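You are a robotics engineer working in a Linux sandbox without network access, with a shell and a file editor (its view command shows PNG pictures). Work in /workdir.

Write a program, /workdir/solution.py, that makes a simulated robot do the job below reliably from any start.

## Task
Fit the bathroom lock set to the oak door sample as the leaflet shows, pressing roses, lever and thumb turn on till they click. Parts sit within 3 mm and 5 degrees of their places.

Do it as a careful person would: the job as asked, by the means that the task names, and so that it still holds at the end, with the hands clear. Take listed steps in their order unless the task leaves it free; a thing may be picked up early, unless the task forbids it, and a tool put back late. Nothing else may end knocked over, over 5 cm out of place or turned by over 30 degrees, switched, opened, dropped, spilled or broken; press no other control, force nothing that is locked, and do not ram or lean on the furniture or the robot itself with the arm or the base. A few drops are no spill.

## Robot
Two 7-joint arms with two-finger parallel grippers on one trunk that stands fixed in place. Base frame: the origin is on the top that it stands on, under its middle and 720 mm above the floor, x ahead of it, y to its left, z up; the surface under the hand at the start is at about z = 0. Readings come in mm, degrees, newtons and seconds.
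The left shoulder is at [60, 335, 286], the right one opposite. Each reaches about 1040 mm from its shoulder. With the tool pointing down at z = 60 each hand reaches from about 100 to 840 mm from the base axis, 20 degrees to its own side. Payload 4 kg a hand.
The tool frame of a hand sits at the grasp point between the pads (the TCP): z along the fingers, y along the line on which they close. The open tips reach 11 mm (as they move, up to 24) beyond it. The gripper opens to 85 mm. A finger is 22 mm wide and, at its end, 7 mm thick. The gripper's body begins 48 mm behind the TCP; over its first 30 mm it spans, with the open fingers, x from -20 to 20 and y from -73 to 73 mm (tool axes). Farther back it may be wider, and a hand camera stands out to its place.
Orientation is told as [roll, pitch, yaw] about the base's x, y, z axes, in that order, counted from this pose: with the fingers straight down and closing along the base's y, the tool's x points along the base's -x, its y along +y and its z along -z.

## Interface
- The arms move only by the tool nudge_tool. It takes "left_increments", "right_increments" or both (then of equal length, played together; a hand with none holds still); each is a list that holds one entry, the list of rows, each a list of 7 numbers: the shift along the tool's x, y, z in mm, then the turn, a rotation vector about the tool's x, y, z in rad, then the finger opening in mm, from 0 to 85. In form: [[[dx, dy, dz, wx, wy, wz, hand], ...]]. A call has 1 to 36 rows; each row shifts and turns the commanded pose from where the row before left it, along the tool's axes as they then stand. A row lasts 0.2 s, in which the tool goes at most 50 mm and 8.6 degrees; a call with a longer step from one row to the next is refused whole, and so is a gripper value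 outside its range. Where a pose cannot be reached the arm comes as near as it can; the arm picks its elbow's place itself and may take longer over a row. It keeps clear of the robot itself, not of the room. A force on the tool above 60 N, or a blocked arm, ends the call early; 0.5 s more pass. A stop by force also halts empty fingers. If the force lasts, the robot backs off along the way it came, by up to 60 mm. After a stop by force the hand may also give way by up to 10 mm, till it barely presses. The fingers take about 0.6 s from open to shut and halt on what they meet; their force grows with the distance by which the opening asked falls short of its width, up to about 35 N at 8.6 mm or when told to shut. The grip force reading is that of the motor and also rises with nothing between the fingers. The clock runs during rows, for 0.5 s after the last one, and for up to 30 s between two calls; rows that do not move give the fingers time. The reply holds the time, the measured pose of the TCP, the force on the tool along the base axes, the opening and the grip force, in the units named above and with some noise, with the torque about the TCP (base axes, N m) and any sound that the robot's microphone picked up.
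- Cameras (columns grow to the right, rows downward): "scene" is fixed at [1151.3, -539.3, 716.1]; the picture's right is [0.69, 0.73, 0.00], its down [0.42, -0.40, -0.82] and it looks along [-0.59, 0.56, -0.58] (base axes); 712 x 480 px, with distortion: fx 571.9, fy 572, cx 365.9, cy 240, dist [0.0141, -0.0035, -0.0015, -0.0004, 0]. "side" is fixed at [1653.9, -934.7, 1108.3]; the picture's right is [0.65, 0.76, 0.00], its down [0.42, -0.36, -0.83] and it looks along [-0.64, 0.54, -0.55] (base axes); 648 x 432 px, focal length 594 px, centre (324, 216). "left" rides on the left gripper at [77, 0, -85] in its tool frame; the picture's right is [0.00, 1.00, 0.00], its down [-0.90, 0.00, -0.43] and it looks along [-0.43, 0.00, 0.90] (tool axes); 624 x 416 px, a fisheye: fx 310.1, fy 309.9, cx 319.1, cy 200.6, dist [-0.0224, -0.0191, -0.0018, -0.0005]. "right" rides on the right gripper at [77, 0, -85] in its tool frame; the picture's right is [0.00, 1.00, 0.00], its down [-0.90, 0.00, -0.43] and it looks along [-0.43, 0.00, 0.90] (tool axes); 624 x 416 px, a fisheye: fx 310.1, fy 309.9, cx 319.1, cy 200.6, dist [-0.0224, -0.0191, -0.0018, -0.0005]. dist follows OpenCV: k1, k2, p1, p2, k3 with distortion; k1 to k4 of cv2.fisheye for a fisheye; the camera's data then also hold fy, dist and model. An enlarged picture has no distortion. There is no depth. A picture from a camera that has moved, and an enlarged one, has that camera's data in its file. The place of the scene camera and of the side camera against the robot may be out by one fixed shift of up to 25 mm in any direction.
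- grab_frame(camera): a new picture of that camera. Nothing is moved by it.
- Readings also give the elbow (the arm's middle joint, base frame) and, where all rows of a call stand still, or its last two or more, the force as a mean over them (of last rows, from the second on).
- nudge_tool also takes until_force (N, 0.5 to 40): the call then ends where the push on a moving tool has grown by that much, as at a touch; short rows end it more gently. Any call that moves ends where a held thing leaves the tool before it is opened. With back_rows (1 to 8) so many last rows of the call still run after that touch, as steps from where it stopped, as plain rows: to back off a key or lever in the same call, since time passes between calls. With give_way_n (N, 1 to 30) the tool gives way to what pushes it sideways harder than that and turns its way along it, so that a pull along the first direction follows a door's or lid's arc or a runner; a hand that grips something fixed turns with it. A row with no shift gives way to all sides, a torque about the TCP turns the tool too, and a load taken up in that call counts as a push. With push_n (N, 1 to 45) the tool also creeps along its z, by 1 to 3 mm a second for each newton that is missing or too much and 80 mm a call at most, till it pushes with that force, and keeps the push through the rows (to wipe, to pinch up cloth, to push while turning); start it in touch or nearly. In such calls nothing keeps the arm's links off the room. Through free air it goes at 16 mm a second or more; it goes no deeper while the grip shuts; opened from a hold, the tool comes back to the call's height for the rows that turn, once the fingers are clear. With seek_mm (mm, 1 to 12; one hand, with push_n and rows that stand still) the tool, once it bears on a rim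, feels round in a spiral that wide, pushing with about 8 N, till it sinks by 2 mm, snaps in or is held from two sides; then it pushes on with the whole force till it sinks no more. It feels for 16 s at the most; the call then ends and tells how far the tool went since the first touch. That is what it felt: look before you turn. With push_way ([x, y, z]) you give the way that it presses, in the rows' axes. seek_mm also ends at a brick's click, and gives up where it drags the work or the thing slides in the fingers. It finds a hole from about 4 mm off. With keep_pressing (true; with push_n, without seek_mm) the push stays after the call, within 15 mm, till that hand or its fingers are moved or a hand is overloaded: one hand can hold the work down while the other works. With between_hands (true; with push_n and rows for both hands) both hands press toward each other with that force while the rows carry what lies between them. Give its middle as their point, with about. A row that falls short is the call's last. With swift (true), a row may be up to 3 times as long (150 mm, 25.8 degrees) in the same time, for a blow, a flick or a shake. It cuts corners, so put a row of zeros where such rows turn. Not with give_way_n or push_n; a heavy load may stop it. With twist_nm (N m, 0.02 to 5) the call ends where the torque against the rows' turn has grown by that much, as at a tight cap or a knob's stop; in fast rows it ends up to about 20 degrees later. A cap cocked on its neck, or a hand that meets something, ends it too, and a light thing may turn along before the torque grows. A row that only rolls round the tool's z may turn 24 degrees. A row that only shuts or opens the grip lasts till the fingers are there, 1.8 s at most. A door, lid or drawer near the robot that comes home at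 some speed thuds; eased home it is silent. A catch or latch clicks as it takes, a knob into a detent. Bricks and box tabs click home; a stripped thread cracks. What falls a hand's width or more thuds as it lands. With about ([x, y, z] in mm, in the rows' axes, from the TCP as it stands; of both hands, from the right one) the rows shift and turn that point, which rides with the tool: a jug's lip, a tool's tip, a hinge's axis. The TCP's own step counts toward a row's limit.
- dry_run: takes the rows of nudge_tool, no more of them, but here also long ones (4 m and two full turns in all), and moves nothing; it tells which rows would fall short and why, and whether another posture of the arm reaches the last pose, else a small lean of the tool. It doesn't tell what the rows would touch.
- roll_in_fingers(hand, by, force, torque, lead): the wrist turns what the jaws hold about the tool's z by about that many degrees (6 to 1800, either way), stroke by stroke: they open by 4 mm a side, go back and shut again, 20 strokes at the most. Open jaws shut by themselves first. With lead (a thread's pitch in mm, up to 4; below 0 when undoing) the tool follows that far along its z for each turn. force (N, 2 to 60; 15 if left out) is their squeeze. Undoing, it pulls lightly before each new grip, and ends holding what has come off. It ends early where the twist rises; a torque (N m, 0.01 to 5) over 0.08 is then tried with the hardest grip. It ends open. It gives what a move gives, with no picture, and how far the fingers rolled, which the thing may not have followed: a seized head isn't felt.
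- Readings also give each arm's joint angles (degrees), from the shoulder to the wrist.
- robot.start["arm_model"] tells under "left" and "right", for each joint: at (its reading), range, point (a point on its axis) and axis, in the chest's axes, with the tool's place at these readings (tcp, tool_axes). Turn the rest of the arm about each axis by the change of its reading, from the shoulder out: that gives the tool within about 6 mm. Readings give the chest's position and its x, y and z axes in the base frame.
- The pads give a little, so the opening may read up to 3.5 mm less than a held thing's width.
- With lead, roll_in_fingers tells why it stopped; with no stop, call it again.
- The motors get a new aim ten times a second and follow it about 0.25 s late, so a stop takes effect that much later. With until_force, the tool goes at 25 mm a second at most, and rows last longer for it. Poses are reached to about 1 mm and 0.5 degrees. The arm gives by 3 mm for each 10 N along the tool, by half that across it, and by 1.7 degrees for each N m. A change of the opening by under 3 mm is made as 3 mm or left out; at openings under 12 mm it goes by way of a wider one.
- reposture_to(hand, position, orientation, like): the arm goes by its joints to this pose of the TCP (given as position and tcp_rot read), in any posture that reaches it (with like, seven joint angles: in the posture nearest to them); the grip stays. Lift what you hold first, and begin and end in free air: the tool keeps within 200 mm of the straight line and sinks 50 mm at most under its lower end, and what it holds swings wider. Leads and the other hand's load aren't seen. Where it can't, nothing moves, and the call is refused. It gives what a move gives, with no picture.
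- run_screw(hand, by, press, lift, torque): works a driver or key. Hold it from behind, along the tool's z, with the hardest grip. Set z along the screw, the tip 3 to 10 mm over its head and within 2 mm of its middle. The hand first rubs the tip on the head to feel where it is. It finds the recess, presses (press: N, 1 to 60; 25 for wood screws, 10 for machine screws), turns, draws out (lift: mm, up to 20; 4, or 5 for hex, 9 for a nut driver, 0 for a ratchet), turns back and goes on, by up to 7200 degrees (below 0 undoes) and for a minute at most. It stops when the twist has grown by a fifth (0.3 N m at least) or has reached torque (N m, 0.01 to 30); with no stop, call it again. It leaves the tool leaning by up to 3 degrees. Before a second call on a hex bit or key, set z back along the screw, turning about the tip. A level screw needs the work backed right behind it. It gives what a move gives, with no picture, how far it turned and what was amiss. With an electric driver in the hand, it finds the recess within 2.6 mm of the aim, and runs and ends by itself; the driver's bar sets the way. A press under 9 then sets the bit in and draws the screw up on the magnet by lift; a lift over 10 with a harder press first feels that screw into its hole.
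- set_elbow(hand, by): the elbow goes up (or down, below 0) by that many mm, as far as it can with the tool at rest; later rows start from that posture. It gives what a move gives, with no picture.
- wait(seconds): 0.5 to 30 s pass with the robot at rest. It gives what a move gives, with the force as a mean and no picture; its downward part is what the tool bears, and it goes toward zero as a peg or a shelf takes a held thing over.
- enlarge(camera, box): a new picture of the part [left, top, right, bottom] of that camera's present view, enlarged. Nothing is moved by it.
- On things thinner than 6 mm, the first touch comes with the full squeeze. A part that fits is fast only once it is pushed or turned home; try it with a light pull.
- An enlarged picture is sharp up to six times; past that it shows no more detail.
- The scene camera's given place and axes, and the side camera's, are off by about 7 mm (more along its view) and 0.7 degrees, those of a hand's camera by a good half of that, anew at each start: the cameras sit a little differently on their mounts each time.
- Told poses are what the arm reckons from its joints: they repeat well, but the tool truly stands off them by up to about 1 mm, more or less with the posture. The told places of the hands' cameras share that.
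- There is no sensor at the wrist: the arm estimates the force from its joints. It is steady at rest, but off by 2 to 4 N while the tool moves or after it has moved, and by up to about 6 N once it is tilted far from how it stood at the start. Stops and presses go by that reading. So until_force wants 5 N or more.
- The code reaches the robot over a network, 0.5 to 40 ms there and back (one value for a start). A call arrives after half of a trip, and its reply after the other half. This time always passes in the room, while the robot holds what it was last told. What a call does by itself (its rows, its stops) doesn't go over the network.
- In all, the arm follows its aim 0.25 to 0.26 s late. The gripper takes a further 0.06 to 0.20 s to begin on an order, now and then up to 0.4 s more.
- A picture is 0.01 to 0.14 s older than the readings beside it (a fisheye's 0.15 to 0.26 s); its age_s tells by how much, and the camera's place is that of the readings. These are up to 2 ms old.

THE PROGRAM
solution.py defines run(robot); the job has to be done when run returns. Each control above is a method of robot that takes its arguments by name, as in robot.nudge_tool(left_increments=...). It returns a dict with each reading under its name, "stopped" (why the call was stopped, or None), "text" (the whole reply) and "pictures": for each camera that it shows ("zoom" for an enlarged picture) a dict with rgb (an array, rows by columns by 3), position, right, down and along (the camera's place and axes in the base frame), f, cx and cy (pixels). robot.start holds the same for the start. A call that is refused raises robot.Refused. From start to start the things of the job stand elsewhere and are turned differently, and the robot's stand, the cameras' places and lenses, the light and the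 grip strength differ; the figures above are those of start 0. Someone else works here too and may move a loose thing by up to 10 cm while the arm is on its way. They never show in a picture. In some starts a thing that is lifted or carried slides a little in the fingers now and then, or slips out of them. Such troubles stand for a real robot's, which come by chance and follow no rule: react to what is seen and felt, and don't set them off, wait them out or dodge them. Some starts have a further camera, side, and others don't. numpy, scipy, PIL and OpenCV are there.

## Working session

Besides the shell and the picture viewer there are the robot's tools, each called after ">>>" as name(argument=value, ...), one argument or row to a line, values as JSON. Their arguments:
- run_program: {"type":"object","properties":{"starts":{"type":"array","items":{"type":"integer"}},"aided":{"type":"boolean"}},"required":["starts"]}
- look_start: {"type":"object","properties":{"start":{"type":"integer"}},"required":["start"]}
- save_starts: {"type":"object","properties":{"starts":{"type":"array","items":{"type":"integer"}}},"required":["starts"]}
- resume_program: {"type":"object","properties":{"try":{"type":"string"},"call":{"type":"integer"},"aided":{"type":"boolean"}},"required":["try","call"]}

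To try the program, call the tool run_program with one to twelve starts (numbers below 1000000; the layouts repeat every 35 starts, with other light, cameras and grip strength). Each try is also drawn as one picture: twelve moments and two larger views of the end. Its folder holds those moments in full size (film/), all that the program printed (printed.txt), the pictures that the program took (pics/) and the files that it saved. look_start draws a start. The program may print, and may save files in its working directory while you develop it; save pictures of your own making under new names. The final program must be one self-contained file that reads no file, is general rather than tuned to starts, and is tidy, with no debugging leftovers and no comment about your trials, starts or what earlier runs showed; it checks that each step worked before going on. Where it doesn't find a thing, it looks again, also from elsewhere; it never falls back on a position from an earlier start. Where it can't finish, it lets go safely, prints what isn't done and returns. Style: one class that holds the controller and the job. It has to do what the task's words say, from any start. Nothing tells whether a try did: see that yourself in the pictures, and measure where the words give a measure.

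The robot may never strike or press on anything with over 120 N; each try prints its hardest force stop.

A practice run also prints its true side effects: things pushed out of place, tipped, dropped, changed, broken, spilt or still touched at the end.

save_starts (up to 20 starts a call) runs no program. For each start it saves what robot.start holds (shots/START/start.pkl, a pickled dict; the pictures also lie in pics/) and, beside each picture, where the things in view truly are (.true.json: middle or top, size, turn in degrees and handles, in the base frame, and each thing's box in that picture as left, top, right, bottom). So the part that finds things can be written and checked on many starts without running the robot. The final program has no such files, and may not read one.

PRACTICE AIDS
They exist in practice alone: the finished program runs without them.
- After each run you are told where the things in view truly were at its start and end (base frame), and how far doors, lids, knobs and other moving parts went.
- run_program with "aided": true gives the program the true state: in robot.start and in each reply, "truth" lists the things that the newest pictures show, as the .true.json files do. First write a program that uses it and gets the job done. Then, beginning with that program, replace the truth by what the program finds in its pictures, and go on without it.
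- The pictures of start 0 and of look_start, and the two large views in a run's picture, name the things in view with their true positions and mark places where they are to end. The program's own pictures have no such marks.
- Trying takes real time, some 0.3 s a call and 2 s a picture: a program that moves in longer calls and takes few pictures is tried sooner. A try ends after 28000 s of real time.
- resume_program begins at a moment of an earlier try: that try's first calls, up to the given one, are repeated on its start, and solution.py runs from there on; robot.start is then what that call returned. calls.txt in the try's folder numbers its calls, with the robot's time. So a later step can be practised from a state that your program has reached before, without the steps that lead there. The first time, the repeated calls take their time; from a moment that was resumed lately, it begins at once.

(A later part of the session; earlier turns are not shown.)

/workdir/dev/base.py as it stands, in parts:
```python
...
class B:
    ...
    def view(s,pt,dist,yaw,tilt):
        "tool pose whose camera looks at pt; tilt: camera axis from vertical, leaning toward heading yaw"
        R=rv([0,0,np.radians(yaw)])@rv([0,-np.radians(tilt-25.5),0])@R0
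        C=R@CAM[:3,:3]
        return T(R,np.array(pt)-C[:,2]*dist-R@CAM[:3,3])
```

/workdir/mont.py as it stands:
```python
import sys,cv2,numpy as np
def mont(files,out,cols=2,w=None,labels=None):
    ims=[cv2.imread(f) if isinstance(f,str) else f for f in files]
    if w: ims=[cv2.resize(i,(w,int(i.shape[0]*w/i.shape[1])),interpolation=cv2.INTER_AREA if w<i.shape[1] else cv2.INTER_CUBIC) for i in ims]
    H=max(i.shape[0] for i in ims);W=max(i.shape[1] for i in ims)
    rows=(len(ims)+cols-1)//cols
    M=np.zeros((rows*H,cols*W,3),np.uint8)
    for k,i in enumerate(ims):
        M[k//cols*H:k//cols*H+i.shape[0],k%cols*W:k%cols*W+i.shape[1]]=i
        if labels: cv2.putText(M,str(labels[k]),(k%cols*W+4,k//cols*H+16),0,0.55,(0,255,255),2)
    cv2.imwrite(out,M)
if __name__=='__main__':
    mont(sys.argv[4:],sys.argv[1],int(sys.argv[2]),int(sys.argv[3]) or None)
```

View /workdir/v/a.png

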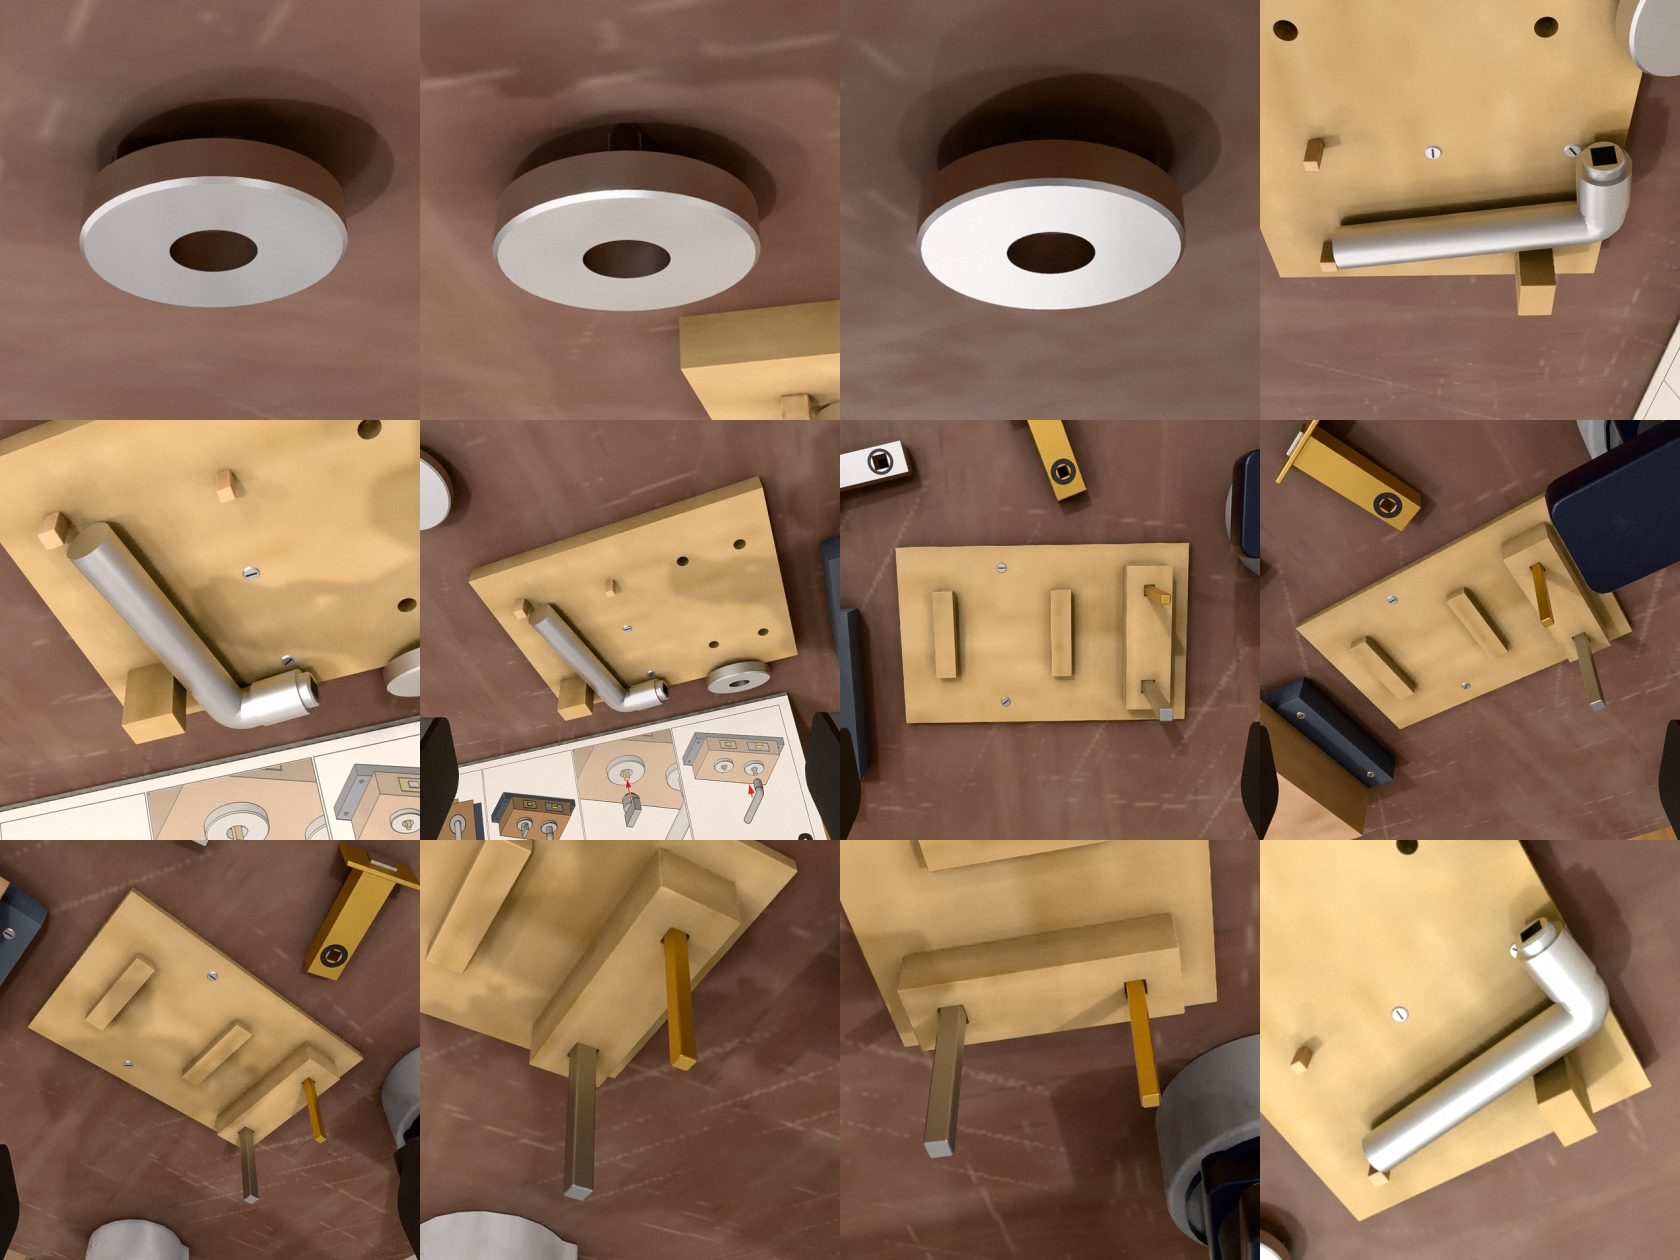

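View /workdir/v/b.png

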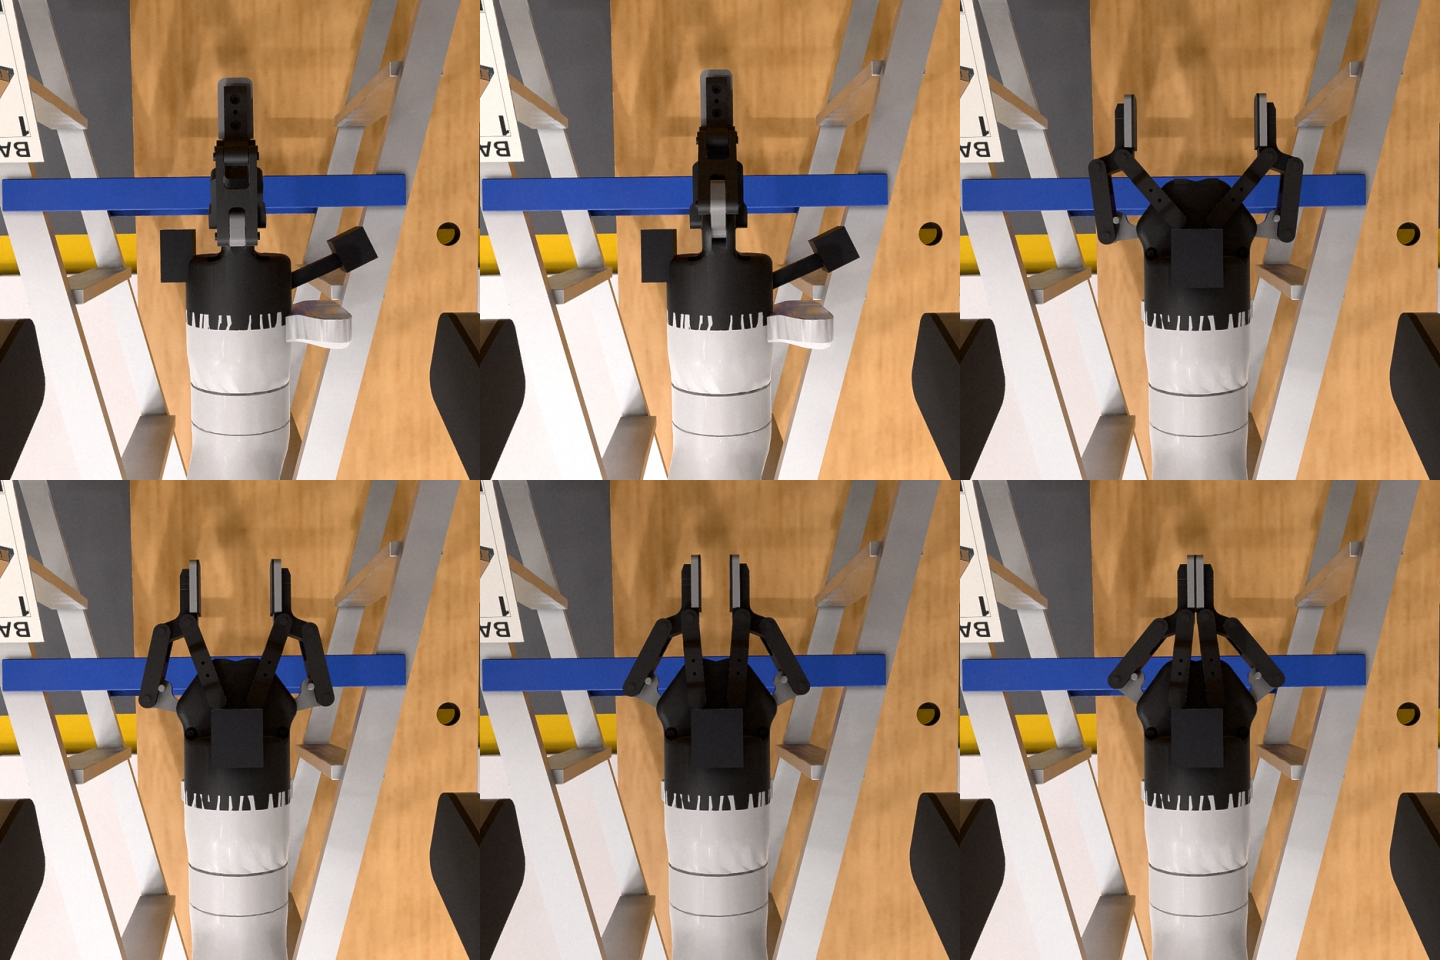

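```bash
cd /workdir
cat > dev/tri.py <<'E'
import numpy as np,json,cv2
np.set_printoptions(suppress=True,precision=1,linewidth=200)
def cam(f):
    c=json.load(open(f.replace('.png','.json')));return c
def ray(c,u):
    if 'dist' in c:
        K=np.array([[c['f'],0,c['cx']],[0,c['fy'],c['cy']],[0,0,1]]);fn=cv2.fisheye.undistortPoints if c['model']=='fisheye' else cv2.undistortPoints
        x,y=fn(np.array([[u]],float),K,np.array(c['dist']))[0,0]
    else: x,y=(u[0]-c['cx'])/c['f'],(u[1]-c['cy'])/c['f']
    d=x*np.array(c['right'])+y*np.array(c['down'])+c['along'];return np.array(c['position']),d/np.linalg.norm(d)
def onz(f,u,z):
    o,d=ray(cam(f),u);return o+d*(z-o[2])/d[2]
def tri(obs):
    A=np.zeros((3,3));b=np.zeros(3)
    for f,u in obs:
        o,d=ray(cam(f),u);M=np.eye(3)-np.outer(d,d);A+=M;b+=M@o
    return np.linalg.solve(A,b)
E
python - <<'E'
import sys;sys.path.insert(0,'dev')
from tri import *
P='runs/004_start0/pics/%03d_zoom.png';k=624/520
def U(x,y): return ((x%520)*k,(y%520)*k)
for n,a,b,c in [('c--',(166,63),(668,59),(993,712)),('c-+',(403,60),(956,58),(938,861)),('c+-',(183,403),(713,366),(604,715)),('h1',(271,164),(793,174),(872,790)),('h2',(272,309),(793,301),(730,792)),('p',(270,129),(794,138),(903,790))]:
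    print(n,tri([(P%4,U(*a)),(P%6,U(*b)),(P%13,U(*c))]))
for n,a,b in [('bot-',(967,667),(456,1187)),('bot+',(621,673),(97,1195)),('rec1',(825,679),(305,1203)),('rec1',(940,703),(419,1239)),('rec2',(683,681),(160,1206)),('rec2',(765,706),(244,1242))]:
    print(n,tri([(P%13,U(*a)),(P%17,U(*b))]))
print('base',[onz(P%4,U(*u),20) for u in [(197,40),(382,37)]])
P='runs/005_start0/pics/%03d_zoom.png';k=624/420
def U(x,y): return ((x%420)*k,(y%420)*k)
print('boardA',[onz(P%23,U(*u),6) for u in [(896,547),(1189,543),(1185,719),(906,722)]])
print('rib1',[onz(P%23,U(*u),13) for u in [(932,592),(953,591),(956,677),(936,677)]])
print('rib2',[onz(P%23,U(*u),13) for u in [(1051,590),(1071,590),(1071,675),(1052,675)]])
print('hold',[onz(P%23,U(*u),26) for u in [(1127,566),(1172,566),(1171,709),(1127,709)]])
print('sp',[onz(P%23,U(*u),z) for u,z in [((1165,598),78),((1166,714),86)]])
print('boardB',[onz(P%20,U(*u),14) for u in [(470,581),(762,489),(797,655)]],onz(P%11,U(1280,276),14),onz(P%11,U(1594,272),14))
print('block',tri([(P%11,U(1518,288)),(P%14,U(0,0))])*0,[onz(P%14,U(*u),42) for u in [(122,707),(171,697),(186,735),(136,743)]],[onz(P%11,U(*u),42) for u in [(1518,288),(1554,286),(1554,314),(1518,314)]])
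print('pegs',[onz(P%11,U(*u),24) for u in [(1311,162),(1328,264)]],[onz(P%14,U(*u),24) for u in [(227,492),(51,535)]])
E
python mont.py v/a.png 2 0 shots/5/pics/000_scene.png shots/1/pics/000_scene.png shots/6/pics/000_side.png shots/18/pics/000_scene.png; ls shots/*/pics/000_side.png | wc -l
```

```text
c-- [332.4  50.1  64.4]
c-+ [330.9 176.9  66.6]
c+- [530.7  52.3  63.6]
h1 [386.1 106.4  65.1]
h2 [470.4 107.4  65.3]
p [367.4 106.2  65.1]
bot- [334.   50.   22.2]
bot+ [531.9  53.3  22.5]
rec1 [415.9  52.7  30.2]
rec1 [358.8  51.5  55.8]
rec2 [495.3  53.3  31. ]
rec2 [448.8  52.7  56. ]
base [array([307.5,  60.5,  20. ]), array([305.9, 176.8,  20. ])]
boardA [array([275.7,  23.9,   6. ]), array([78.6, 21.3,  6. ]), array([ 76.1, 145. ,   6. ]), array([274.8, 147.2,   6. ])]
rib1 [array([251.1,  53.5,  13. ]), array([237. ,  52.9,  13. ]), array([236.9, 112.3,  13. ]), array([250.6, 112.3,  13. ])]
rib2 [array([171.3,  52.2,  13. ]), array([158. ,  52.2,  13. ]), array([157.6, 110.9,  13. ]), array([170.7, 110.9,  13. ])]
hold [array([122.5,  35.5,  26. ]), array([93.7, 35.5, 26. ]), array([ 90.7, 131.1,  26. ]), array([120.3, 131.1,  26. ])]
sp [array([107.9,  50. ,  78. ]), array([106.6, 114.5,  86. ])]
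boardB [array([787.4,   3.5,  14. ]), array([589.7,   1.5,  14. ]), array([588.5, 154.5,  14. ])] [ 776.3 -113.9   14. ] [807.1 -57.4  14. ]
block [0. 0. 0.] [array([753.2,  58.4,  42. ]), array([745.8,  79.5,  42. ]), array([776.2,  84.8,  42. ]), array([783.2,  61.6,  42. ])] [array([755.4, -48.1,  42. ]), array([757.6, -43. ,  42. ]), array([766.8, -47.6,  42. ]), array([763.9, -52.6,  42. ])]
pegs [array([732. , -72.1,  24. ]), array([761.6, -90.3,  24. ])] [array([654.7, 101.3,  24. ]), array([673. ,  40.9,  24. ])]
40
```

View /workdir/v/a.png

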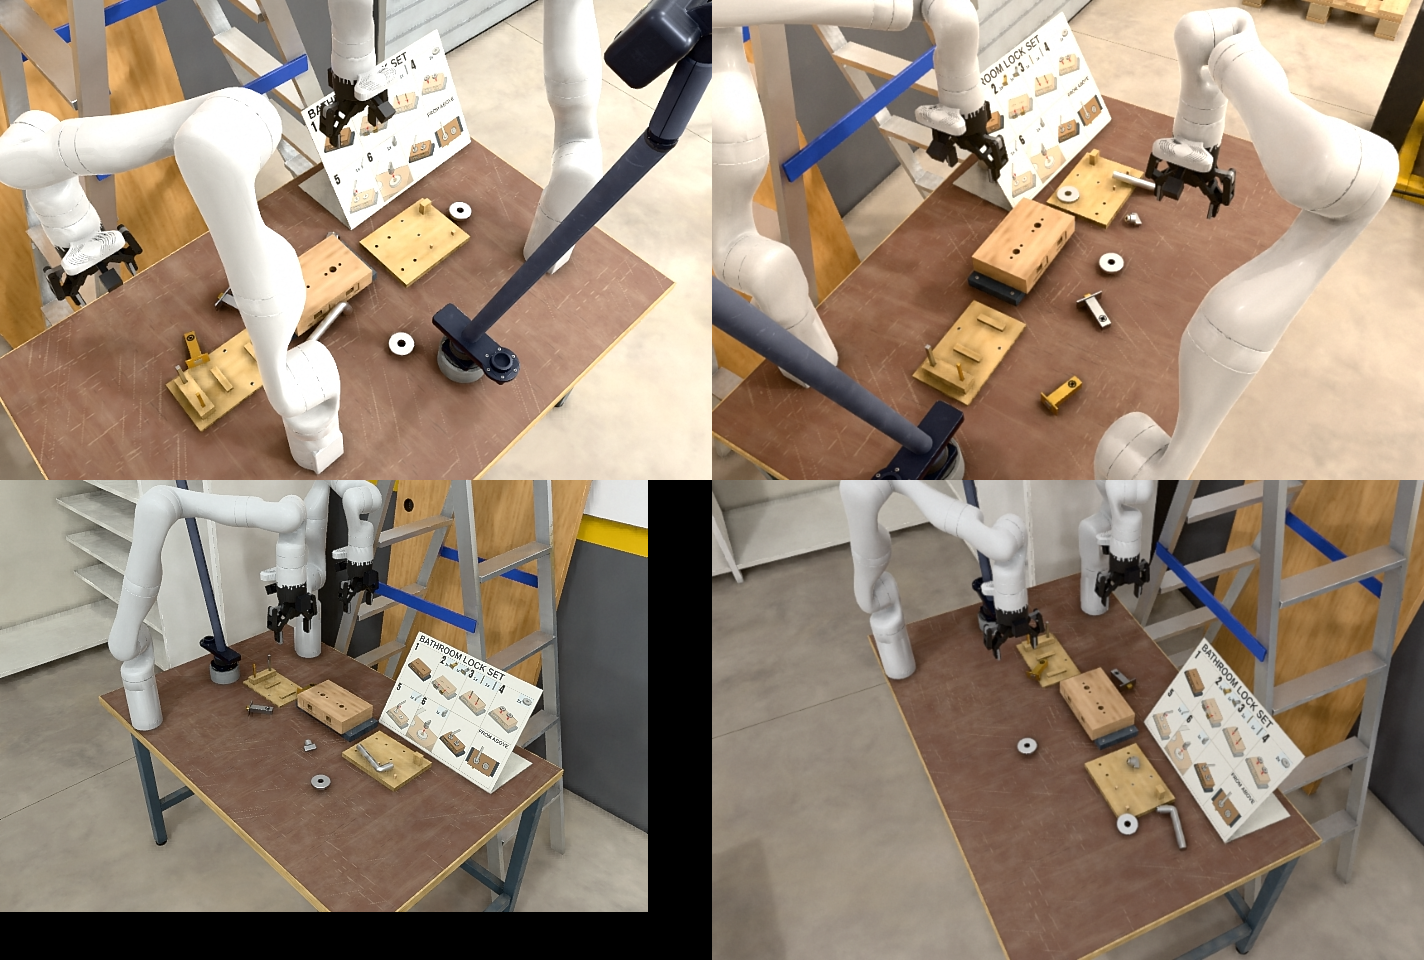

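```bash
cd /workdir; mkdir -p src; cat > src/10_geom.py <<'E'
from collections import namedtuple
from itertools import product
from types import SimpleNamespace

import cv2
import numpy as np
from scipy.spatial.transform import Rotation

X, Y, Z = np.eye(3)
inv = np.linalg.inv
norm = np.linalg.norm


# ---------------------------------------------------------------- poses (4 x 4, mm)

def unit(v):
    v = np.asarray(v, float)
    return v / np.maximum(norm(v, axis=-1, keepdims=True), 1e-9)


def pose(position=(0, 0, 0), axes=np.eye(3)):
    m = np.eye(4)
    m[:3, :3], m[:3, 3] = axes, position
    return m


def shift(x=0.0, y=0.0, z=0.0):
    return pose((x, y, z))


def turn(axis, degrees):
    return pose(axes=cv2.Rodrigues(unit(axis) * np.radians(degrees))[0])


def twist(six):
    """A pose from a shift in mm and a rotation vector in degrees."""
    return pose(six[:3], cv2.Rodrigues(np.radians(six[3:6]))[0])


def untwist(m):
    return np.r_[m[:3, 3], Rotation.from_matrix(m[:3, :3]).as_rotvec(degrees=True)]


def frame(position, z, y):
    """The pose with that z axis and its y axis as near to y as can be."""
    z = unit(z)
    x = unit(np.cross(y, z))
    return pose(position, np.c_[x, np.cross(z, x), z])


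def moved(m, points):
    return np.asarray(points, float) @ m[:3, :3].T + m[:3, 3]


def apart(a, b):
    """Distance and angle between two poses."""
    six = untwist(inv(a) @ b)
    return norm(six[:3]), norm(six[3:])


# ---------------------------------------------------------------- solids and their edges

Solid = namedtuple('Solid', 'frame half fillet round')


def box(xs, ys, zs, fillet=0.0):
    bounds = np.array([xs, ys, zs], float)
    return Solid(pose(bounds.mean(1)), np.ptp(bounds, axis=1) / 2, fillet, False)


def rod(a, b, radius, fillet=0.0):
    a, b = np.array(a, float), np.array(b, float)
    across = Y if abs(unit(b - a)[1]) < 0.9 else X
    half = np.array([radius, radius, norm(b - a) / 2])
    return Solid(frame((a + b) / 2, b - a, across), half, fillet, True)


def placed(m, solids):
    return [s._replace(frame=m @ s.frame) for s in solids]


def distance(solids, points):
    """Signed distance from each point to the nearest of the solids."""
    points = np.asarray(points, np.float32)
    nearest = np.full(points.shape[:-1], 1e4, np.float32)
    flat = points.reshape(-1, 3).T
    for s in solids:
        back = inv(s.frame).astype(np.float32)
        q = np.abs(back[:3, :3] @ flat + back[:3, 3:])
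        if s.round:
            q = np.stack([np.hypot(q[0], q[1]), q[2]])
        q -= (s.half[-len(q):, None] - s.fillet).astype(np.float32)
        d = np.sqrt((np.maximum(q, 0) ** 2).sum(0)) + np.minimum(q.max(0), 0) - s.fillet
        nearest = np.minimum(nearest, d.reshape(nearest.shape))
    return nearest


def hidden(solids, points, eye, start=0.8):
    """Which points have one of the solids between them and the eye."""
    blocked = np.zeros(len(points), bool)
    for s in solids:
        back = inv(s.frame)
        p = moved(back, points)
        d = moved(back, eye) - p
        length = norm(d, axis=1)
        d = np.where(np.abs(d) < 1e-6, 1e-6, d) / length[:, None]
        half = s.half - 0.1 - 0.35 * s.fillet
        a, b = (-half - p) / d, (half - p) / d
        near, far = np.minimum(a, b).max(1), np.maximum(a, b).min(1)
        if s.round:
            dd, pd = (d[:, :2] ** 2).sum(1), (p[:, :2] * d[:, :2]).sum(1)
            inside = pd ** 2 - dd * ((p[:, :2] ** 2).sum(1) - half[0] ** 2)
            root = np.sqrt(np.maximum(inside, 0))
            near, far = np.maximum(near, (-pd - root) / dd), np.minimum(far, (-pd + root) / dd)
        blocked |= np.maximum(near, start) < np.minimum(far, length)
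    return blocked


def skin(solids, step):
    """Points on the outside of the solids and their normals."""
    found = []
    for s in solids:
        grid = [np.linspace(-h, h, max(2, int(np.ceil(2 * h / step)) + 1)) for h in s.half]
        if s.round:
            p = np.array([(r * np.cos(a), r * np.sin(a), z) for r in np.arange(s.half[0], 0, -step)
                          for a in np.linspace(0, 2 * np.pi, max(6, int(7 * r / step)), endpoint=False)
                          for z in grid[2]])
        else:
            p = np.array(list(product(*grid)))
        p = moved(s.frame, p)
        d = distance([s], p)
        normal = unit(np.stack([distance([s], p + e) - distance([s], p - e) for e in 0.2 * np.eye(3)], 1))
        found.append(np.c_[p - normal * d[:, None], normal][d > -0.01])
    found = np.concatenate(found)
    return found[distance(solids, found[:, :3]) > -0.05]


# An edge sample is a row: point, tangent, the two neighbouring normals, radius.
# With a radius it lies on the axis of a rounded surface and shows only as an outline.

def line(a, b, n1, n2, radius=0.0, step=1.5):
    a, b = np.array(a, float), np.array(b, float)
    count = max(3, int(norm(b - a) / step))
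    at = (np.arange(count) + 1) / (count + 1)
    return np.c_[a + at[:, None] * (b - a), np.tile(np.r_[unit(b - a), n1, n2, radius], (count, 1))]


def circle(centre, normal, radius, rim=False, step=1.5):
    """A circle on a face; a rim also shows when only the wall below it does."""
    axes = frame(centre, normal, Y if abs(normal[1]) < 0.9 else X)[:3, :3]
    a = np.linspace(0, 2 * np.pi, max(12, int(2 * np.pi * radius / step)), endpoint=False)
    out = np.c_[np.cos(a), np.sin(a), 0 * a] @ axes.T
    face = np.tile(normal, (len(a), 1))
    return np.c_[centre + radius * out, np.cross(normal, out), face, out if rim else face, 0 * a]


def rectangle(centre, u, v, step=1.5):
    """A rectangle with the half sides u and v on the face whose normal is u x v."""
    n = unit(np.cross(u, v))
    c = [centre + a * u + b * v for a, b in ((-1, -1), (1, -1), (1, 1), (-1, 1))]
    return np.concatenate([line(c[i - 1], c[i], n, n, step=step) for i in range(4)])


def edges_of(s, step=1.5):
    inner = s.half - s.fillet
    if s.round:
        parts = [line(-inner[2] * Z, inner[2] * Z, 0 * Z, 0 * Z, s.half[0], step / 2)]
        if not s.fillet:
            parts += [circle(k * s.half[2] * Z, k * Z, s.half[0], True, step) for k in (1, -1)]
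    else:
        parts = []
        for i, j, k in product(range(3), (1, -1), (1, -1)):
            along, n1, n2 = np.roll(np.eye(3), -i, 0) * [[1], [j], [k]]
            middle = (n1 + n2) * inner
            parts.append(line(middle - along * inner, middle + along * inner, n1, n2, s.fillet, step))
    rows = np.concatenate(parts)
    rows[:, :12] = (rows[:, :12].reshape(-1, 3) @ s.frame[:3, :3].T).reshape(-1, 12)
    rows[:, :3] += s.frame[:3, 3]
    return rows


def visible_edges(model, eye, screens=()):
    """Points and tangents of the model's edges as seen from the eye (all in the model's axes)."""
    p, t, n1, n2 = (model.edges[:, i:i + 3] for i in (0, 3, 6, 9))
    radius = model.edges[:, 12]
    sight = unit(eye - p)
    side = unit(np.cross(t, sight))
    wedge = n1 + n2
    alternate = 1 - 2 * (np.arange(len(p)) % 2)
    side *= np.where(wedge.any(1), np.sign((side * wedge).sum(1)), alternate)[:, None]
    outline = np.minimum((side * n1).sum(1), (side * n2).sum(1)) >= 0
    facing = np.maximum((sight * n1).sum(1), (sight * n2).sum(1)) > 0.12
    keep = np.where(radius > 0, outline, facing) & (np.abs((sight * t).sum(1)) < 0.97)
    p = p + radius[:, None] * side
    index = np.flatnonzero(keep)
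    index = index[~hidden(list(model.solids) + list(screens), p[index], eye)]
    return p[index], t[index], index
E
cat > src/30_vision.py <<'E'


# ---------------------------------------------------------------- pictures

def as_view(picture, camera):
    """A pinhole picture with the pose of its camera (x right, y down, z along)."""
    return SimpleNamespace(rgb=picture['rgb'], camera=camera, f=float(picture['f']), blurs={},
                           centre=np.array([picture['cx'], picture['cy']], float), screens=[], slack=0.4)


def told_camera(picture):
    return frame(picture['position'], picture['along'], picture['down'])


def pixels(view, points):
    """Pixels of points that are given in the camera's axes."""
    return view.centre + view.f * points[..., :2] / np.maximum(points[..., 2:], 1e-3)


def rays(view, uv):
    return np.concatenate([(uv - view.centre) / view.f, np.ones_like(uv[..., :1])], -1)


def within(view, uv, margin=2):
    return ((uv > margin) & (uv < np.array(view.rgb.shape[1::-1]) - 1 - margin)).all(-1)


def sample(image, uv):
    flat = uv.reshape(-1, uv.shape[-2], 2).astype(np.float32)
    values = cv2.remap(image, flat, None, cv2.INTER_LINEAR, borderMode=cv2.BORDER_REPLICATE)
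    return values.reshape(uv.shape[:-1] + image.shape[2:])


def blurred(view, level):
    """Brightness and two colour differences, smoothed for steps of 2 ** level pixels."""
    if level not in view.blurs:
        mix = np.array([[0.33, 0.34, 0.33], [1.2, -1.2, 0.0], [0.0, 0.9, -0.9]], np.float32)
        view.blurs[level] = cv2.GaussianBlur(view.rgb.astype(np.float32) @ mix.T, (0, 0), 0.7 * 2 ** level)
    return view.blurs[level]


def find_edges(model, view, to_camera, reach):
    """Looks across each visible edge, reach mm to either side, for the step in the picture."""
    screens = placed(inv(to_camera) @ inv(view.camera), view.screens)
    p, t, index = visible_edges(model, inv(to_camera)[:3, 3], screens)
    c = moved(to_camera, p)
    uv = pixels(view, c)
    keep = within(view, uv, 5) & (c[:, 2] > 20)
    if keep.sum() < 4:
        return None
    p, t, c, uv = p[keep], t[keep], c[keep], uv[keep]
    along = unit(pixels(view, c + 0.1 * t @ to_camera[:3, :3].T) - uv)
    across = along[:, ::-1] * [1, -1]
    span = max(reach * view.f / np.median(c[:, 2]), 2.5)
    level = int(np.clip(np.round(np.log2(span / 9)), 0, 3))
    step = 0.5 * 2 ** level
    count = int(span / step) + 3
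    offsets = step * np.arange(-count, count + 1)
    grid = uv[:, None] + offsets[:, None] * across[:, None]
    image = blurred(view, level)
    middle, before, after = (sample(image, grid + k * 4 * step * along[:, None]) for k in (0, -1, 1))
    profile = (middle + before + after) / 3
    slope = norm(profile[:, 4:] - profile[:, :-4], axis=2)
    oblique = norm(after - before, axis=2)[:, 2:-2]
    slope = np.maximum(slope - 0.3 * oblique, 0) / (0.5 + profile[:, 2:-2, 0] / 240)
    a, b, d = slope[:, :-2], slope[:, 1:-1], slope[:, 2:]
    peak = (b >= a) & (b > d) & (b > 3)
    at = offsets[3:-3] + step * (a - d) / (2 * np.minimum(a - 2 * b + d, -1e-6)) * peak
    strength = np.where(peak, b / (b + 14), 0)
    planes = unit(np.cross(rays(view, uv), rays(view, uv + along)))
    slide = -(planes[:, :2] * across).sum(1) * c[:, 2] / view.f
    return SimpleNamespace(points=p, planes=planes, offsets=at * slide[:, None], strength=strength,
                           index=index[keep], pixel=np.median(c[:, 2]) / view.f, uv=uv)


def fit(model, views, place, spread, reaches=(3, 1.5, 0.8)):
    """Finds the numbers x, expected within the spread, for which the model's edges best match
    the views. place(x, view) gives the model's pose in the view's camera. Each view may also
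    be off by its slack. Returns x and how well the edges matched (0 to 1)."""
    count = len(spread)
    prior = np.r_[spread, [v.slack for v in views for _ in 'xy']] ** -2.0
    x = np.zeros(len(prior))

    def posed(x, k):
        return shift(*x[count + 2 * k:count + 2 * k + 2]) @ place(x[:count], views[k])

    match, last = 0.0, []
    for reach in reaches:
        last = [(k, e) for k, v in enumerate(views) if (e := find_edges(model, v, posed(x, k), reach))]
        for width in reach * np.array([0.8, 0.55, 0.4, 0.3, 0.22]):
            normal, gradient, hits = np.diag(prior), prior * x, []
            for k, e in last:
                m = posed(x, k)
                rows = (e.planes[:, :, None] * np.c_[e.points, np.ones(len(e.points))][:, None]).reshape(-1, 12)
                misses = (rows @ m[:3].ravel())[:, None] + e.offsets
                soft = max(width, 0.9 * e.pixel)
                votes = e.strength / (1 + (misses / soft) ** 2) ** 2
                best = votes.argmax(1)[:, None]
                miss, vote = (np.take_along_axis(a, best, 1)[:, 0] for a in (misses, votes))
                columns = np.r_[:count, count + 2 * k, count + 2 * k + 1]
                steps = 1e-3 * np.eye(len(x))[columns]
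                jacobian = rows @ np.array([(posed(x + s, k) - m)[:3].ravel() / 1e-3 for s in steps]).T
                weighted = jacobian.T * vote / (1.5 * soft) ** 2
                normal[np.ix_(columns, columns)] += weighted @ jacobian
                gradient[columns] += weighted @ miss
                hits.append(vote)
                e.miss, e.vote = miss, vote
            x -= np.linalg.solve(normal, gradient)
            match = float(np.concatenate(hits).mean()) if hits else 0.0
    fit.last = [(k, e, posed(x, k)) for k, e in last]
    return x[:count], match


def fit_pose(model, views, guess, spread=(5, 5, 5, 8, 8, 8), reaches=(3, 1.5, 0.8)):
    """The model's pose near the guess; the spread is along its own axes, about its middle."""
    middle = pose(model.middle)
    before, after = guess @ middle, inv(middle)
    x, match = fit(model, views, lambda x, v: inv(v.camera) @ before @ twist(x) @ after, spread, reaches)
    return before @ twist(x) @ after, match
E
cat > dev/dv.py <<'E'
import json,glob,sys,time,pickle,os
sys.path.insert(0,'/workdir')
for _f in sorted(glob.glob('/workdir/src/*.py')): exec(compile(open(_f).read(),_f,'exec'))
from mont import mont
np.set_printoptions(suppress=True,precision=2,linewidth=200)
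def load(f,fix=np.eye(4)):
    c=json.load(open(f.replace('.png','.json')));c['rgb']=cv2.imread(f)[...,::-1].copy()
    v=as_view(c,told_camera(c)@fix);v.name=f;return v
def draw(v,items,scale=1,crop=False):
    im=cv2.resize(v.rgb[...,::-1].copy(),None,fx=scale,fy=scale,interpolation=cv2.INTER_CUBIC)
    for model,M,*col in items:
        tc=inv(v.camera)@M
        p,t,_=visible_edges(model,inv(tc)[:3,3],placed(inv(M),v.screens))
        for u in pixels(v,moved(tc,p)):
            if np.abs(u).max()<3000: cv2.circle(im,tuple((((u+.5)*scale-.5)*16).astype(int)),14,col[0] if col else (0,255,0),-1,cv2.LINE_AA,4)
    return im
def mk(solids,edges,**k):
    return SimpleNamespace(solids=solids,edges=np.concatenate(edges),middle=np.zeros(3),**k)
def dimfit(make,d0,views,place,spread,reaches=(3,1.5,1,.8,.6),dsig=1.5):
    "make(dims)->model; alternates edge search with a joint solve for dims and x"
    names=list(d0);d=np.array([d0[n] for n in names],float);x=np.zeros(len(spread));nx=len(x);nd=len(d)
    sl=np.zeros(2*len(views))
    for reach in reaches:
      for rep in range(2):
        model=make(SimpleNamespace(**dict(zip(names,d))))
        P=lambda x,sl,k: shift(*sl[2*k:2*k+2])@place(x,views[k])
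        prior=np.r_[spread,[dsig]*nd,[v.slack for v in views for _ in 'xy']]**-2.0
        N=np.diag(prior);g=prior*np.r_[x,d-np.array(list(d0.values())),sl];sc=[]
        alts=[]
        for j in range(nd):
            dd=d.copy();dd[j]+=1e-4;alts.append(make(SimpleNamespace(**dict(zip(names,dd)))).edges)
        for k,v in enumerate(views):
            m=P(x,sl,k);e=find_edges(model,v,m,reach)
            if e is None: continue
            rows=(e.planes[:,:,None]*np.c_[e.points,np.ones(len(e.points))][:,None]).reshape(-1,12)
            misses=(rows@m[:3].ravel())[:,None]+e.offsets;soft=max(reach*(.5,.3)[rep],.9*e.pixel)
            votes=e.strength/(1+(misses/soft)**2)**2;b=votes.argmax(1);i=np.arange(len(b));miss,vote=misses[i,b],votes[i,b]
            J=np.zeros((len(b),len(prior)))
            for j in range(nx): J[:,j]=rows@(P(x+1e-3*np.eye(nx)[j],sl,k)-m)[:3].ravel()/1e-3
            E=model.edges[e.index];side=(e.points-E[:,:3])/np.maximum(E[:,12:],1e-9)
            for j in range(nd):
                if len(alts[j])!=len(model.edges): continue
                D=(alts[j][e.index]-E)/1e-4;J[:,nx+j]=(e.planes*((D[:,:3]+side*D[:,12:])@m[:3,:3].T)).sum(1)
            J[:,nx+nd+2*k:nx+nd+2*k+2]=e.planes[:,:2]
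            W=J.T*vote/(1.5*soft)**2;N+=W@J;g+=W@miss;sc.append(vote.mean())
        s=np.linalg.solve(N,g);x-=s[:nx];d-=s[nx:nx+nd];sl-=s[nx+nd:]
    sd=np.sqrt(np.diag(inv(N)))
    print('x',x,'match',np.round(sc,2),'slack',sl)
    print('  '.join('%s=%.2f(%.2f)'%(n,a,b) for n,a,b in zip(names,d,sd[nx:])))
    return x,make(SimpleNamespace(**dict(zip(names,d)))),[P(x,sl,k) for k in range(len(views))]
E
cat > dev/m1.py <<'E'
exec(open('/workdir/dev/dv.py').read())
def door(d):
    body=box((-d.L,d.L),(0,d.W),(64-d.H,64))
    e=[edges_of(body,3.03)]
    for x,y in ((d.x1,d.y1),(d.x2,d.y2)):
        e+=[circle(np.array([x,y,64]),Z,d.R,step=1.01)]+[circle(np.array([x+k*d.p,y,64]),Z,d.r,step=1.01) for k in (1,-1)]
    for x,w in ((d.x1,d.w1),(d.x2,d.w2)):
        e+=[rectangle(np.array([x,0,d.zm]),X*w,Z*d.hr,1.51)]
    return mk([body],e)
d0=dict(L=100,W=125,H=44,x1=-45,x2=40,y1=56,y2=56,R=7.5,p=19,r=3.5,w1=29,w2=22.5,zm=42,hr=13)
V=[load(f'runs/004_start0/pics/{i:03d}_zoom.png') for i in (4,6,8,11,13,15,17)]
L=[load(f'runs/005_start0/pics/{i:03d}_zoom.png') for i in (38,41,43,46,48)]
for v in V: v.h=0
for v in L: v.h=1
G=shift(430,50,0)
pl=lambda x,v: inv(v.camera@twist(x[6+6*v.h:12+6*v.h]))@G@twist(x[:6])
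x,m,Ms=dimfit(door,d0,V+L,pl,[5,5,.01,.01,.01,2]+[4,4,4,.4,.4,.4]*2,(6,4,3,1.5,1,.8,.6))
pickle.dump((twist(x[6:12]),twist(x[12:18])),open('dev/fix0.pkl','wb'))
ims=[]
for v,M in list(zip(V+L,Ms))[::3]: ims.append(draw(v,[(m,v.camera@M)]))
mont(ims,'v/a.png',2)
E
python dev/m1.py
```

```text
x [-0.36  1.08  0.    0.   -0.    0.17  0.43 -0.24 -0.53  0.21  0.25  0.69  3.77 -0.69  3.46  0.17 -0.18  0.26] match [0.74 0.65 0.67 0.6  0.67 0.66 0.61 0.63 0.73 0.59 0.72 0.69] slack [ 0.68 -0.3   0.69  0.41  0.17  0.12 -0.5  -0.59 -0.34 -0.11 -0.39  0.06 -0.32  0.4   0.23 -1.08 -0.08  0.3  -0.19  0.8  -0.11  0.06  0.11 -0.07]
L=99.41(0.52)  W=129.38(0.68)  H=43.45(0.26)  x1=-44.71(0.24)  x2=39.78(0.21)  y1=56.75(0.30)  y2=56.74(0.30)  R=7.64(0.05)  p=18.89(0.11)  r=3.04(0.03)  w1=29.16(0.18)  w2=22.56(0.15)  zm=38.12(0.17)  hr=17.64(0.12)
```

View /workdir/v/a.png

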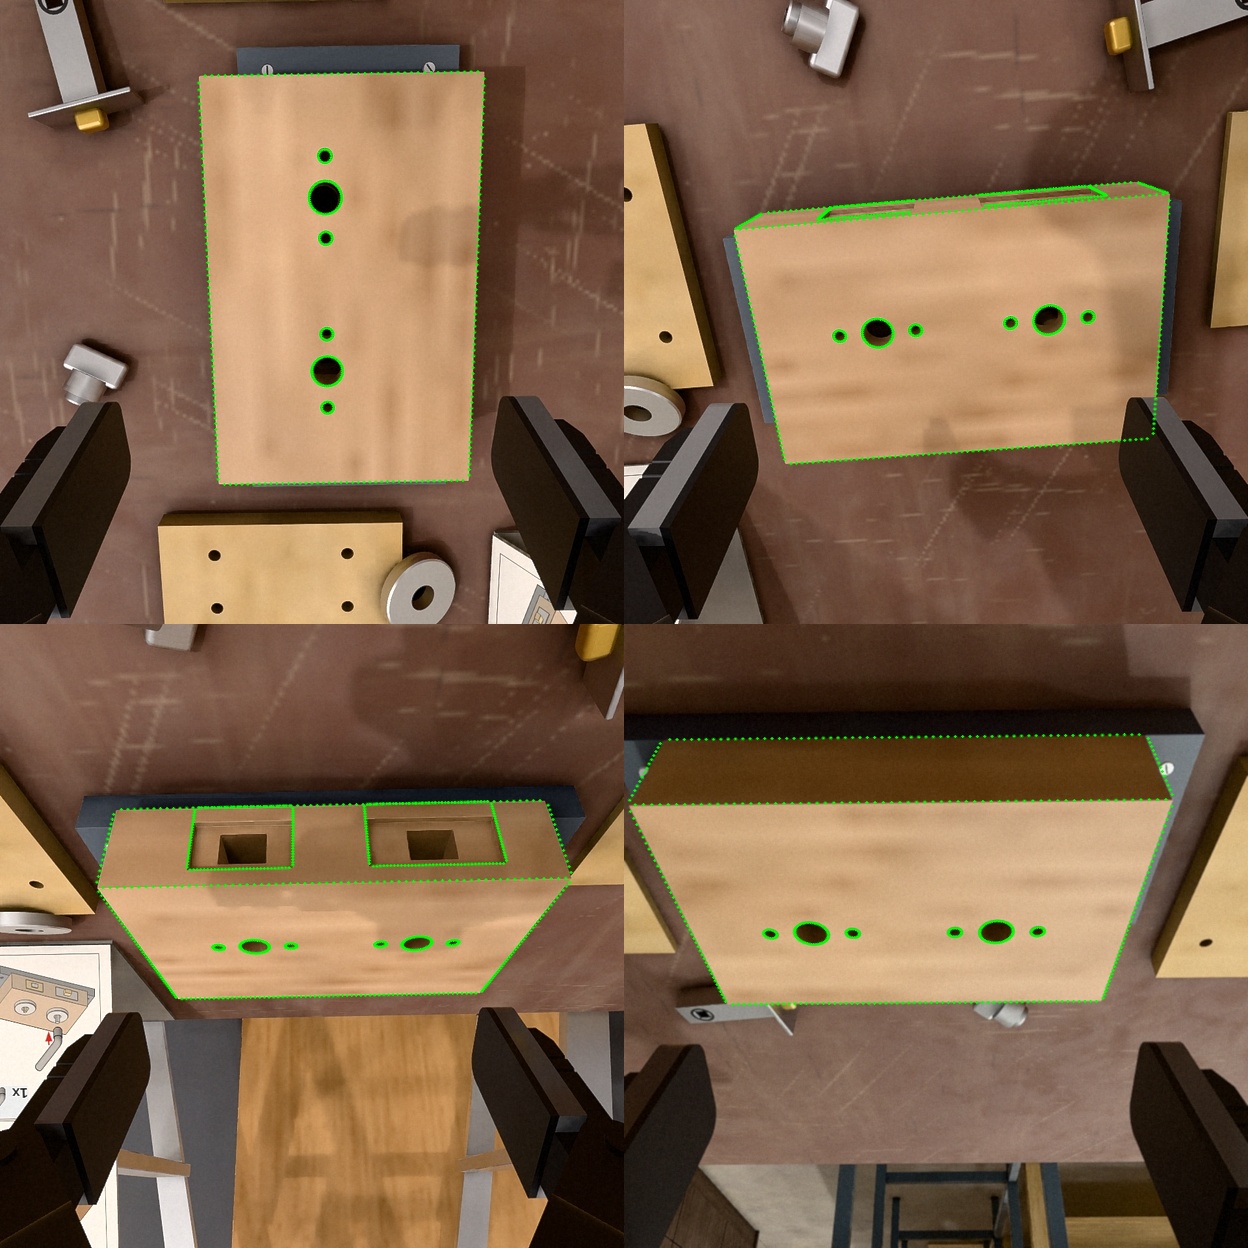

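```bash
cd /workdir; cat > dev/m1.py <<'E'
exec(open('/workdir/dev/dv.py').read())
def door(d):
    body=box((-100,100),(0,130),(20,64))
    e=[edges_of(body,3.03)]
    for x,y in ((-45,57),(40,57)):
        e+=[circle(np.array([x,y,64]),Z,d.R,step=1.01)]+[circle(np.array([x+k*19,y,64]),Z,d.r,step=1.01) for k in (1,-1)]
    for x,w in ((-45,d.w1),(40,d.w2)):
        e+=[rectangle(np.array([x,0,d.zm]),X*w,Z*d.hr,1.51),rectangle(np.array([x,d.dep,d.zm]),X*d.mw,Z*d.mh,1.01)]
    return mk([body._replace(frame=shift(0,5)@body.frame,half=body.half-[0,5,0])],e)
d0=dict(R=7.7,r=3.1,w1=29.3,w2=22.7,zm=42,hr=13.3,dep=2.5,mw=10.5,mh=9)
V=[load(f'runs/004_start0/pics/{i:03d}_zoom.png') for i in (4,6,8,11,13,15,17,18,19)]
L=[load(f'runs/005_start0/pics/{i:03d}_zoom.png') for i in (38,41,43,46,48)]
for v in V: v.h=0
for v in L: v.h=1
G=shift(430,50,0)
F=pickle.load(open('dev/fix0.pkl','rb'))
pl=lambda x,v: inv(v.camera@F[v.h]@twist(x[6+6*v.h:12+6*v.h]))@G@twist(x[:6])
x,m,Ms=dimfit(door,d0,V+L,pl,[5,5,.01,.01,.01,2]+[4,4,4,.4,.4,.4]*2,(2,1.5,1,.8,.6,.5))
F=(F[0]@twist(x[6:12]),F[1]@twist(x[12:18]));print([untwist(f) for f in F])
pickle.dump(F,open('dev/fix1.pkl','wb'))
ims=[draw(v,[(m,v.camera@M)])[300:560] for v,M in list(zip(V,Ms))[7:]]
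def lat(d):
    body=box((-d.bw,d.bw),(d.t,d.L),(-d.bh,d.bh));pl=box((-d.w,d.w),(0,d.t),(-d.h,d.h),0.8);tg=box((-d.tw,d.tw),(-d.tl,1),(-d.th,d.th),TF)
    c=np.array([0,57,d.bh])
    return mk([body,pl,tg],[edges_of(body,1.01),edges_of(pl,1.01),edges_of(tg,.71),circle(c,Z,d.R,step=.71),circle(c,Z,d.r,step=.71),rectangle(c,X*d.s,Y*d.s,.71)])
P='runs/004_start0/pics/%03d_zoom.png'
for ids,c,yaw,d0,TF in (((29,31,33,36),(304,-29,11),103,dict(bw=10,bh=9,t=2.5,L=73,w=28.5,h=12.5,tw=8,tl=11,th=6,R=8,r=6,s=4.4),2.5),((38,40,43),(168,-47,10),21,dict(bw=10,bh=9,t=2.5,L=73,w=22,h=12.5,tw=8,tl=2,th=6,R=8,r=4.7,s=3.4),.6)):
    V=[load(P%i,F[0]) for i in ids]
    G=pose(c)@turn(Z,yaw)@turn(X,-4)@shift(0,-(73-d0['tl'])/2)
    m=lat(SimpleNamespace(**d0));m.middle=np.array([0,35,0]);G,s=fit_pose(m,V,G,reaches=(4,2,1));print(s)
    x,m,Ms=dimfit(lat,d0,V,lambda x,v:inv(v.camera)@G@twist(x),[3]*6,(1.5,1.5,1,.8,.6,.5))
    print('centre',moved(G@twist(x),[0,(73-d0['tl'])/2,0]),Rotation.from_matrix((G@twist(x))[:3,:3]).as_euler('xyz',degrees=True))
    ims+=[draw(v,[(m,v.camera@M)])[80:560] for v,M in list(zip(V,Ms))[1:3]]
mont(ims,'v/a.png',2)
E
python dev/m1.py
```

```text
x [-0.6   1.12  0.    0.   -0.    0.05  0.72  0.32 -1.57  0.08 -0.11  0.07  0.22 -0.11 -1.6   0.   -0.05  0.09] match [0.73 0.65 0.55 0.49 0.57 0.56 0.55 0.4  0.42 0.62 0.74 0.54 0.73 0.68] slack [ 0.63 -0.28  0.66  0.45  0.12 -0.05 -0.43 -0.87 -0.24 -0.29 -0.29 -0.12 -0.17  0.27 -0.3   0.39  0.01  0.5  -0.04 -1.13 -0.01  0.4  -0.07  0.83 -0.23  0.12  0.34 -0.22]
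R=7.68(0.02)  r=3.06(0.03)  w1=29.26(0.05)  w2=22.76(0.06)  zm=40.65(0.05)  hr=12.18(0.04)  dep=2.54(0.06)  mw=10.55(0.03)  mh=10.28(0.07)
[array([ 1.14,  0.1 , -2.09,  0.29,  0.15,  0.75]), array([ 4.  , -0.8 ,  1.86,  0.17, -0.22,  0.35])]
0.39728002147487634
x [-0.53 -0.08  1.37  0.23  0.16  0.02] match [0.64 0.38 0.46 0.46] slack [ 0.28 -0.73 -0.02 -0.08  0.92 -0.21 -0.15 -0.51]
bw=9.89(0.02)  bh=8.60(0.05)  t=3.05(0.05)  L=72.67(0.05)  w=28.23(0.06)  h=10.94(0.08)  tw=7.72(0.08)  tl=10.55(0.07)  th=5.90(0.11)  R=8.10(0.02)  r=6.18(0.03)  s=4.45(0.03)
centre [303.5  -28.53   8.53] [ -3.42  -0.84 102.88]
0.442846012654684
x [ 0.01 -0.51  0.4   1.33  0.42 -0.01] match [0.61 0.57 0.56] slack [ 0.29 -0.36  0.37  0.27 -0.4  -0.17]
bw=9.92(0.02)  bh=7.87(0.06)  t=3.03(0.06)  L=72.48(0.09)  w=21.93(0.05)  h=12.41(0.07)  tw=8.07(0.10)  tl=1.67(0.11)  th=5.90(0.17)  R=8.13(0.03)  r=4.78(0.03)  s=3.46(0.04)
centre [167.89 -47.59   8.77] [-3.57  0.06 20.61]
```

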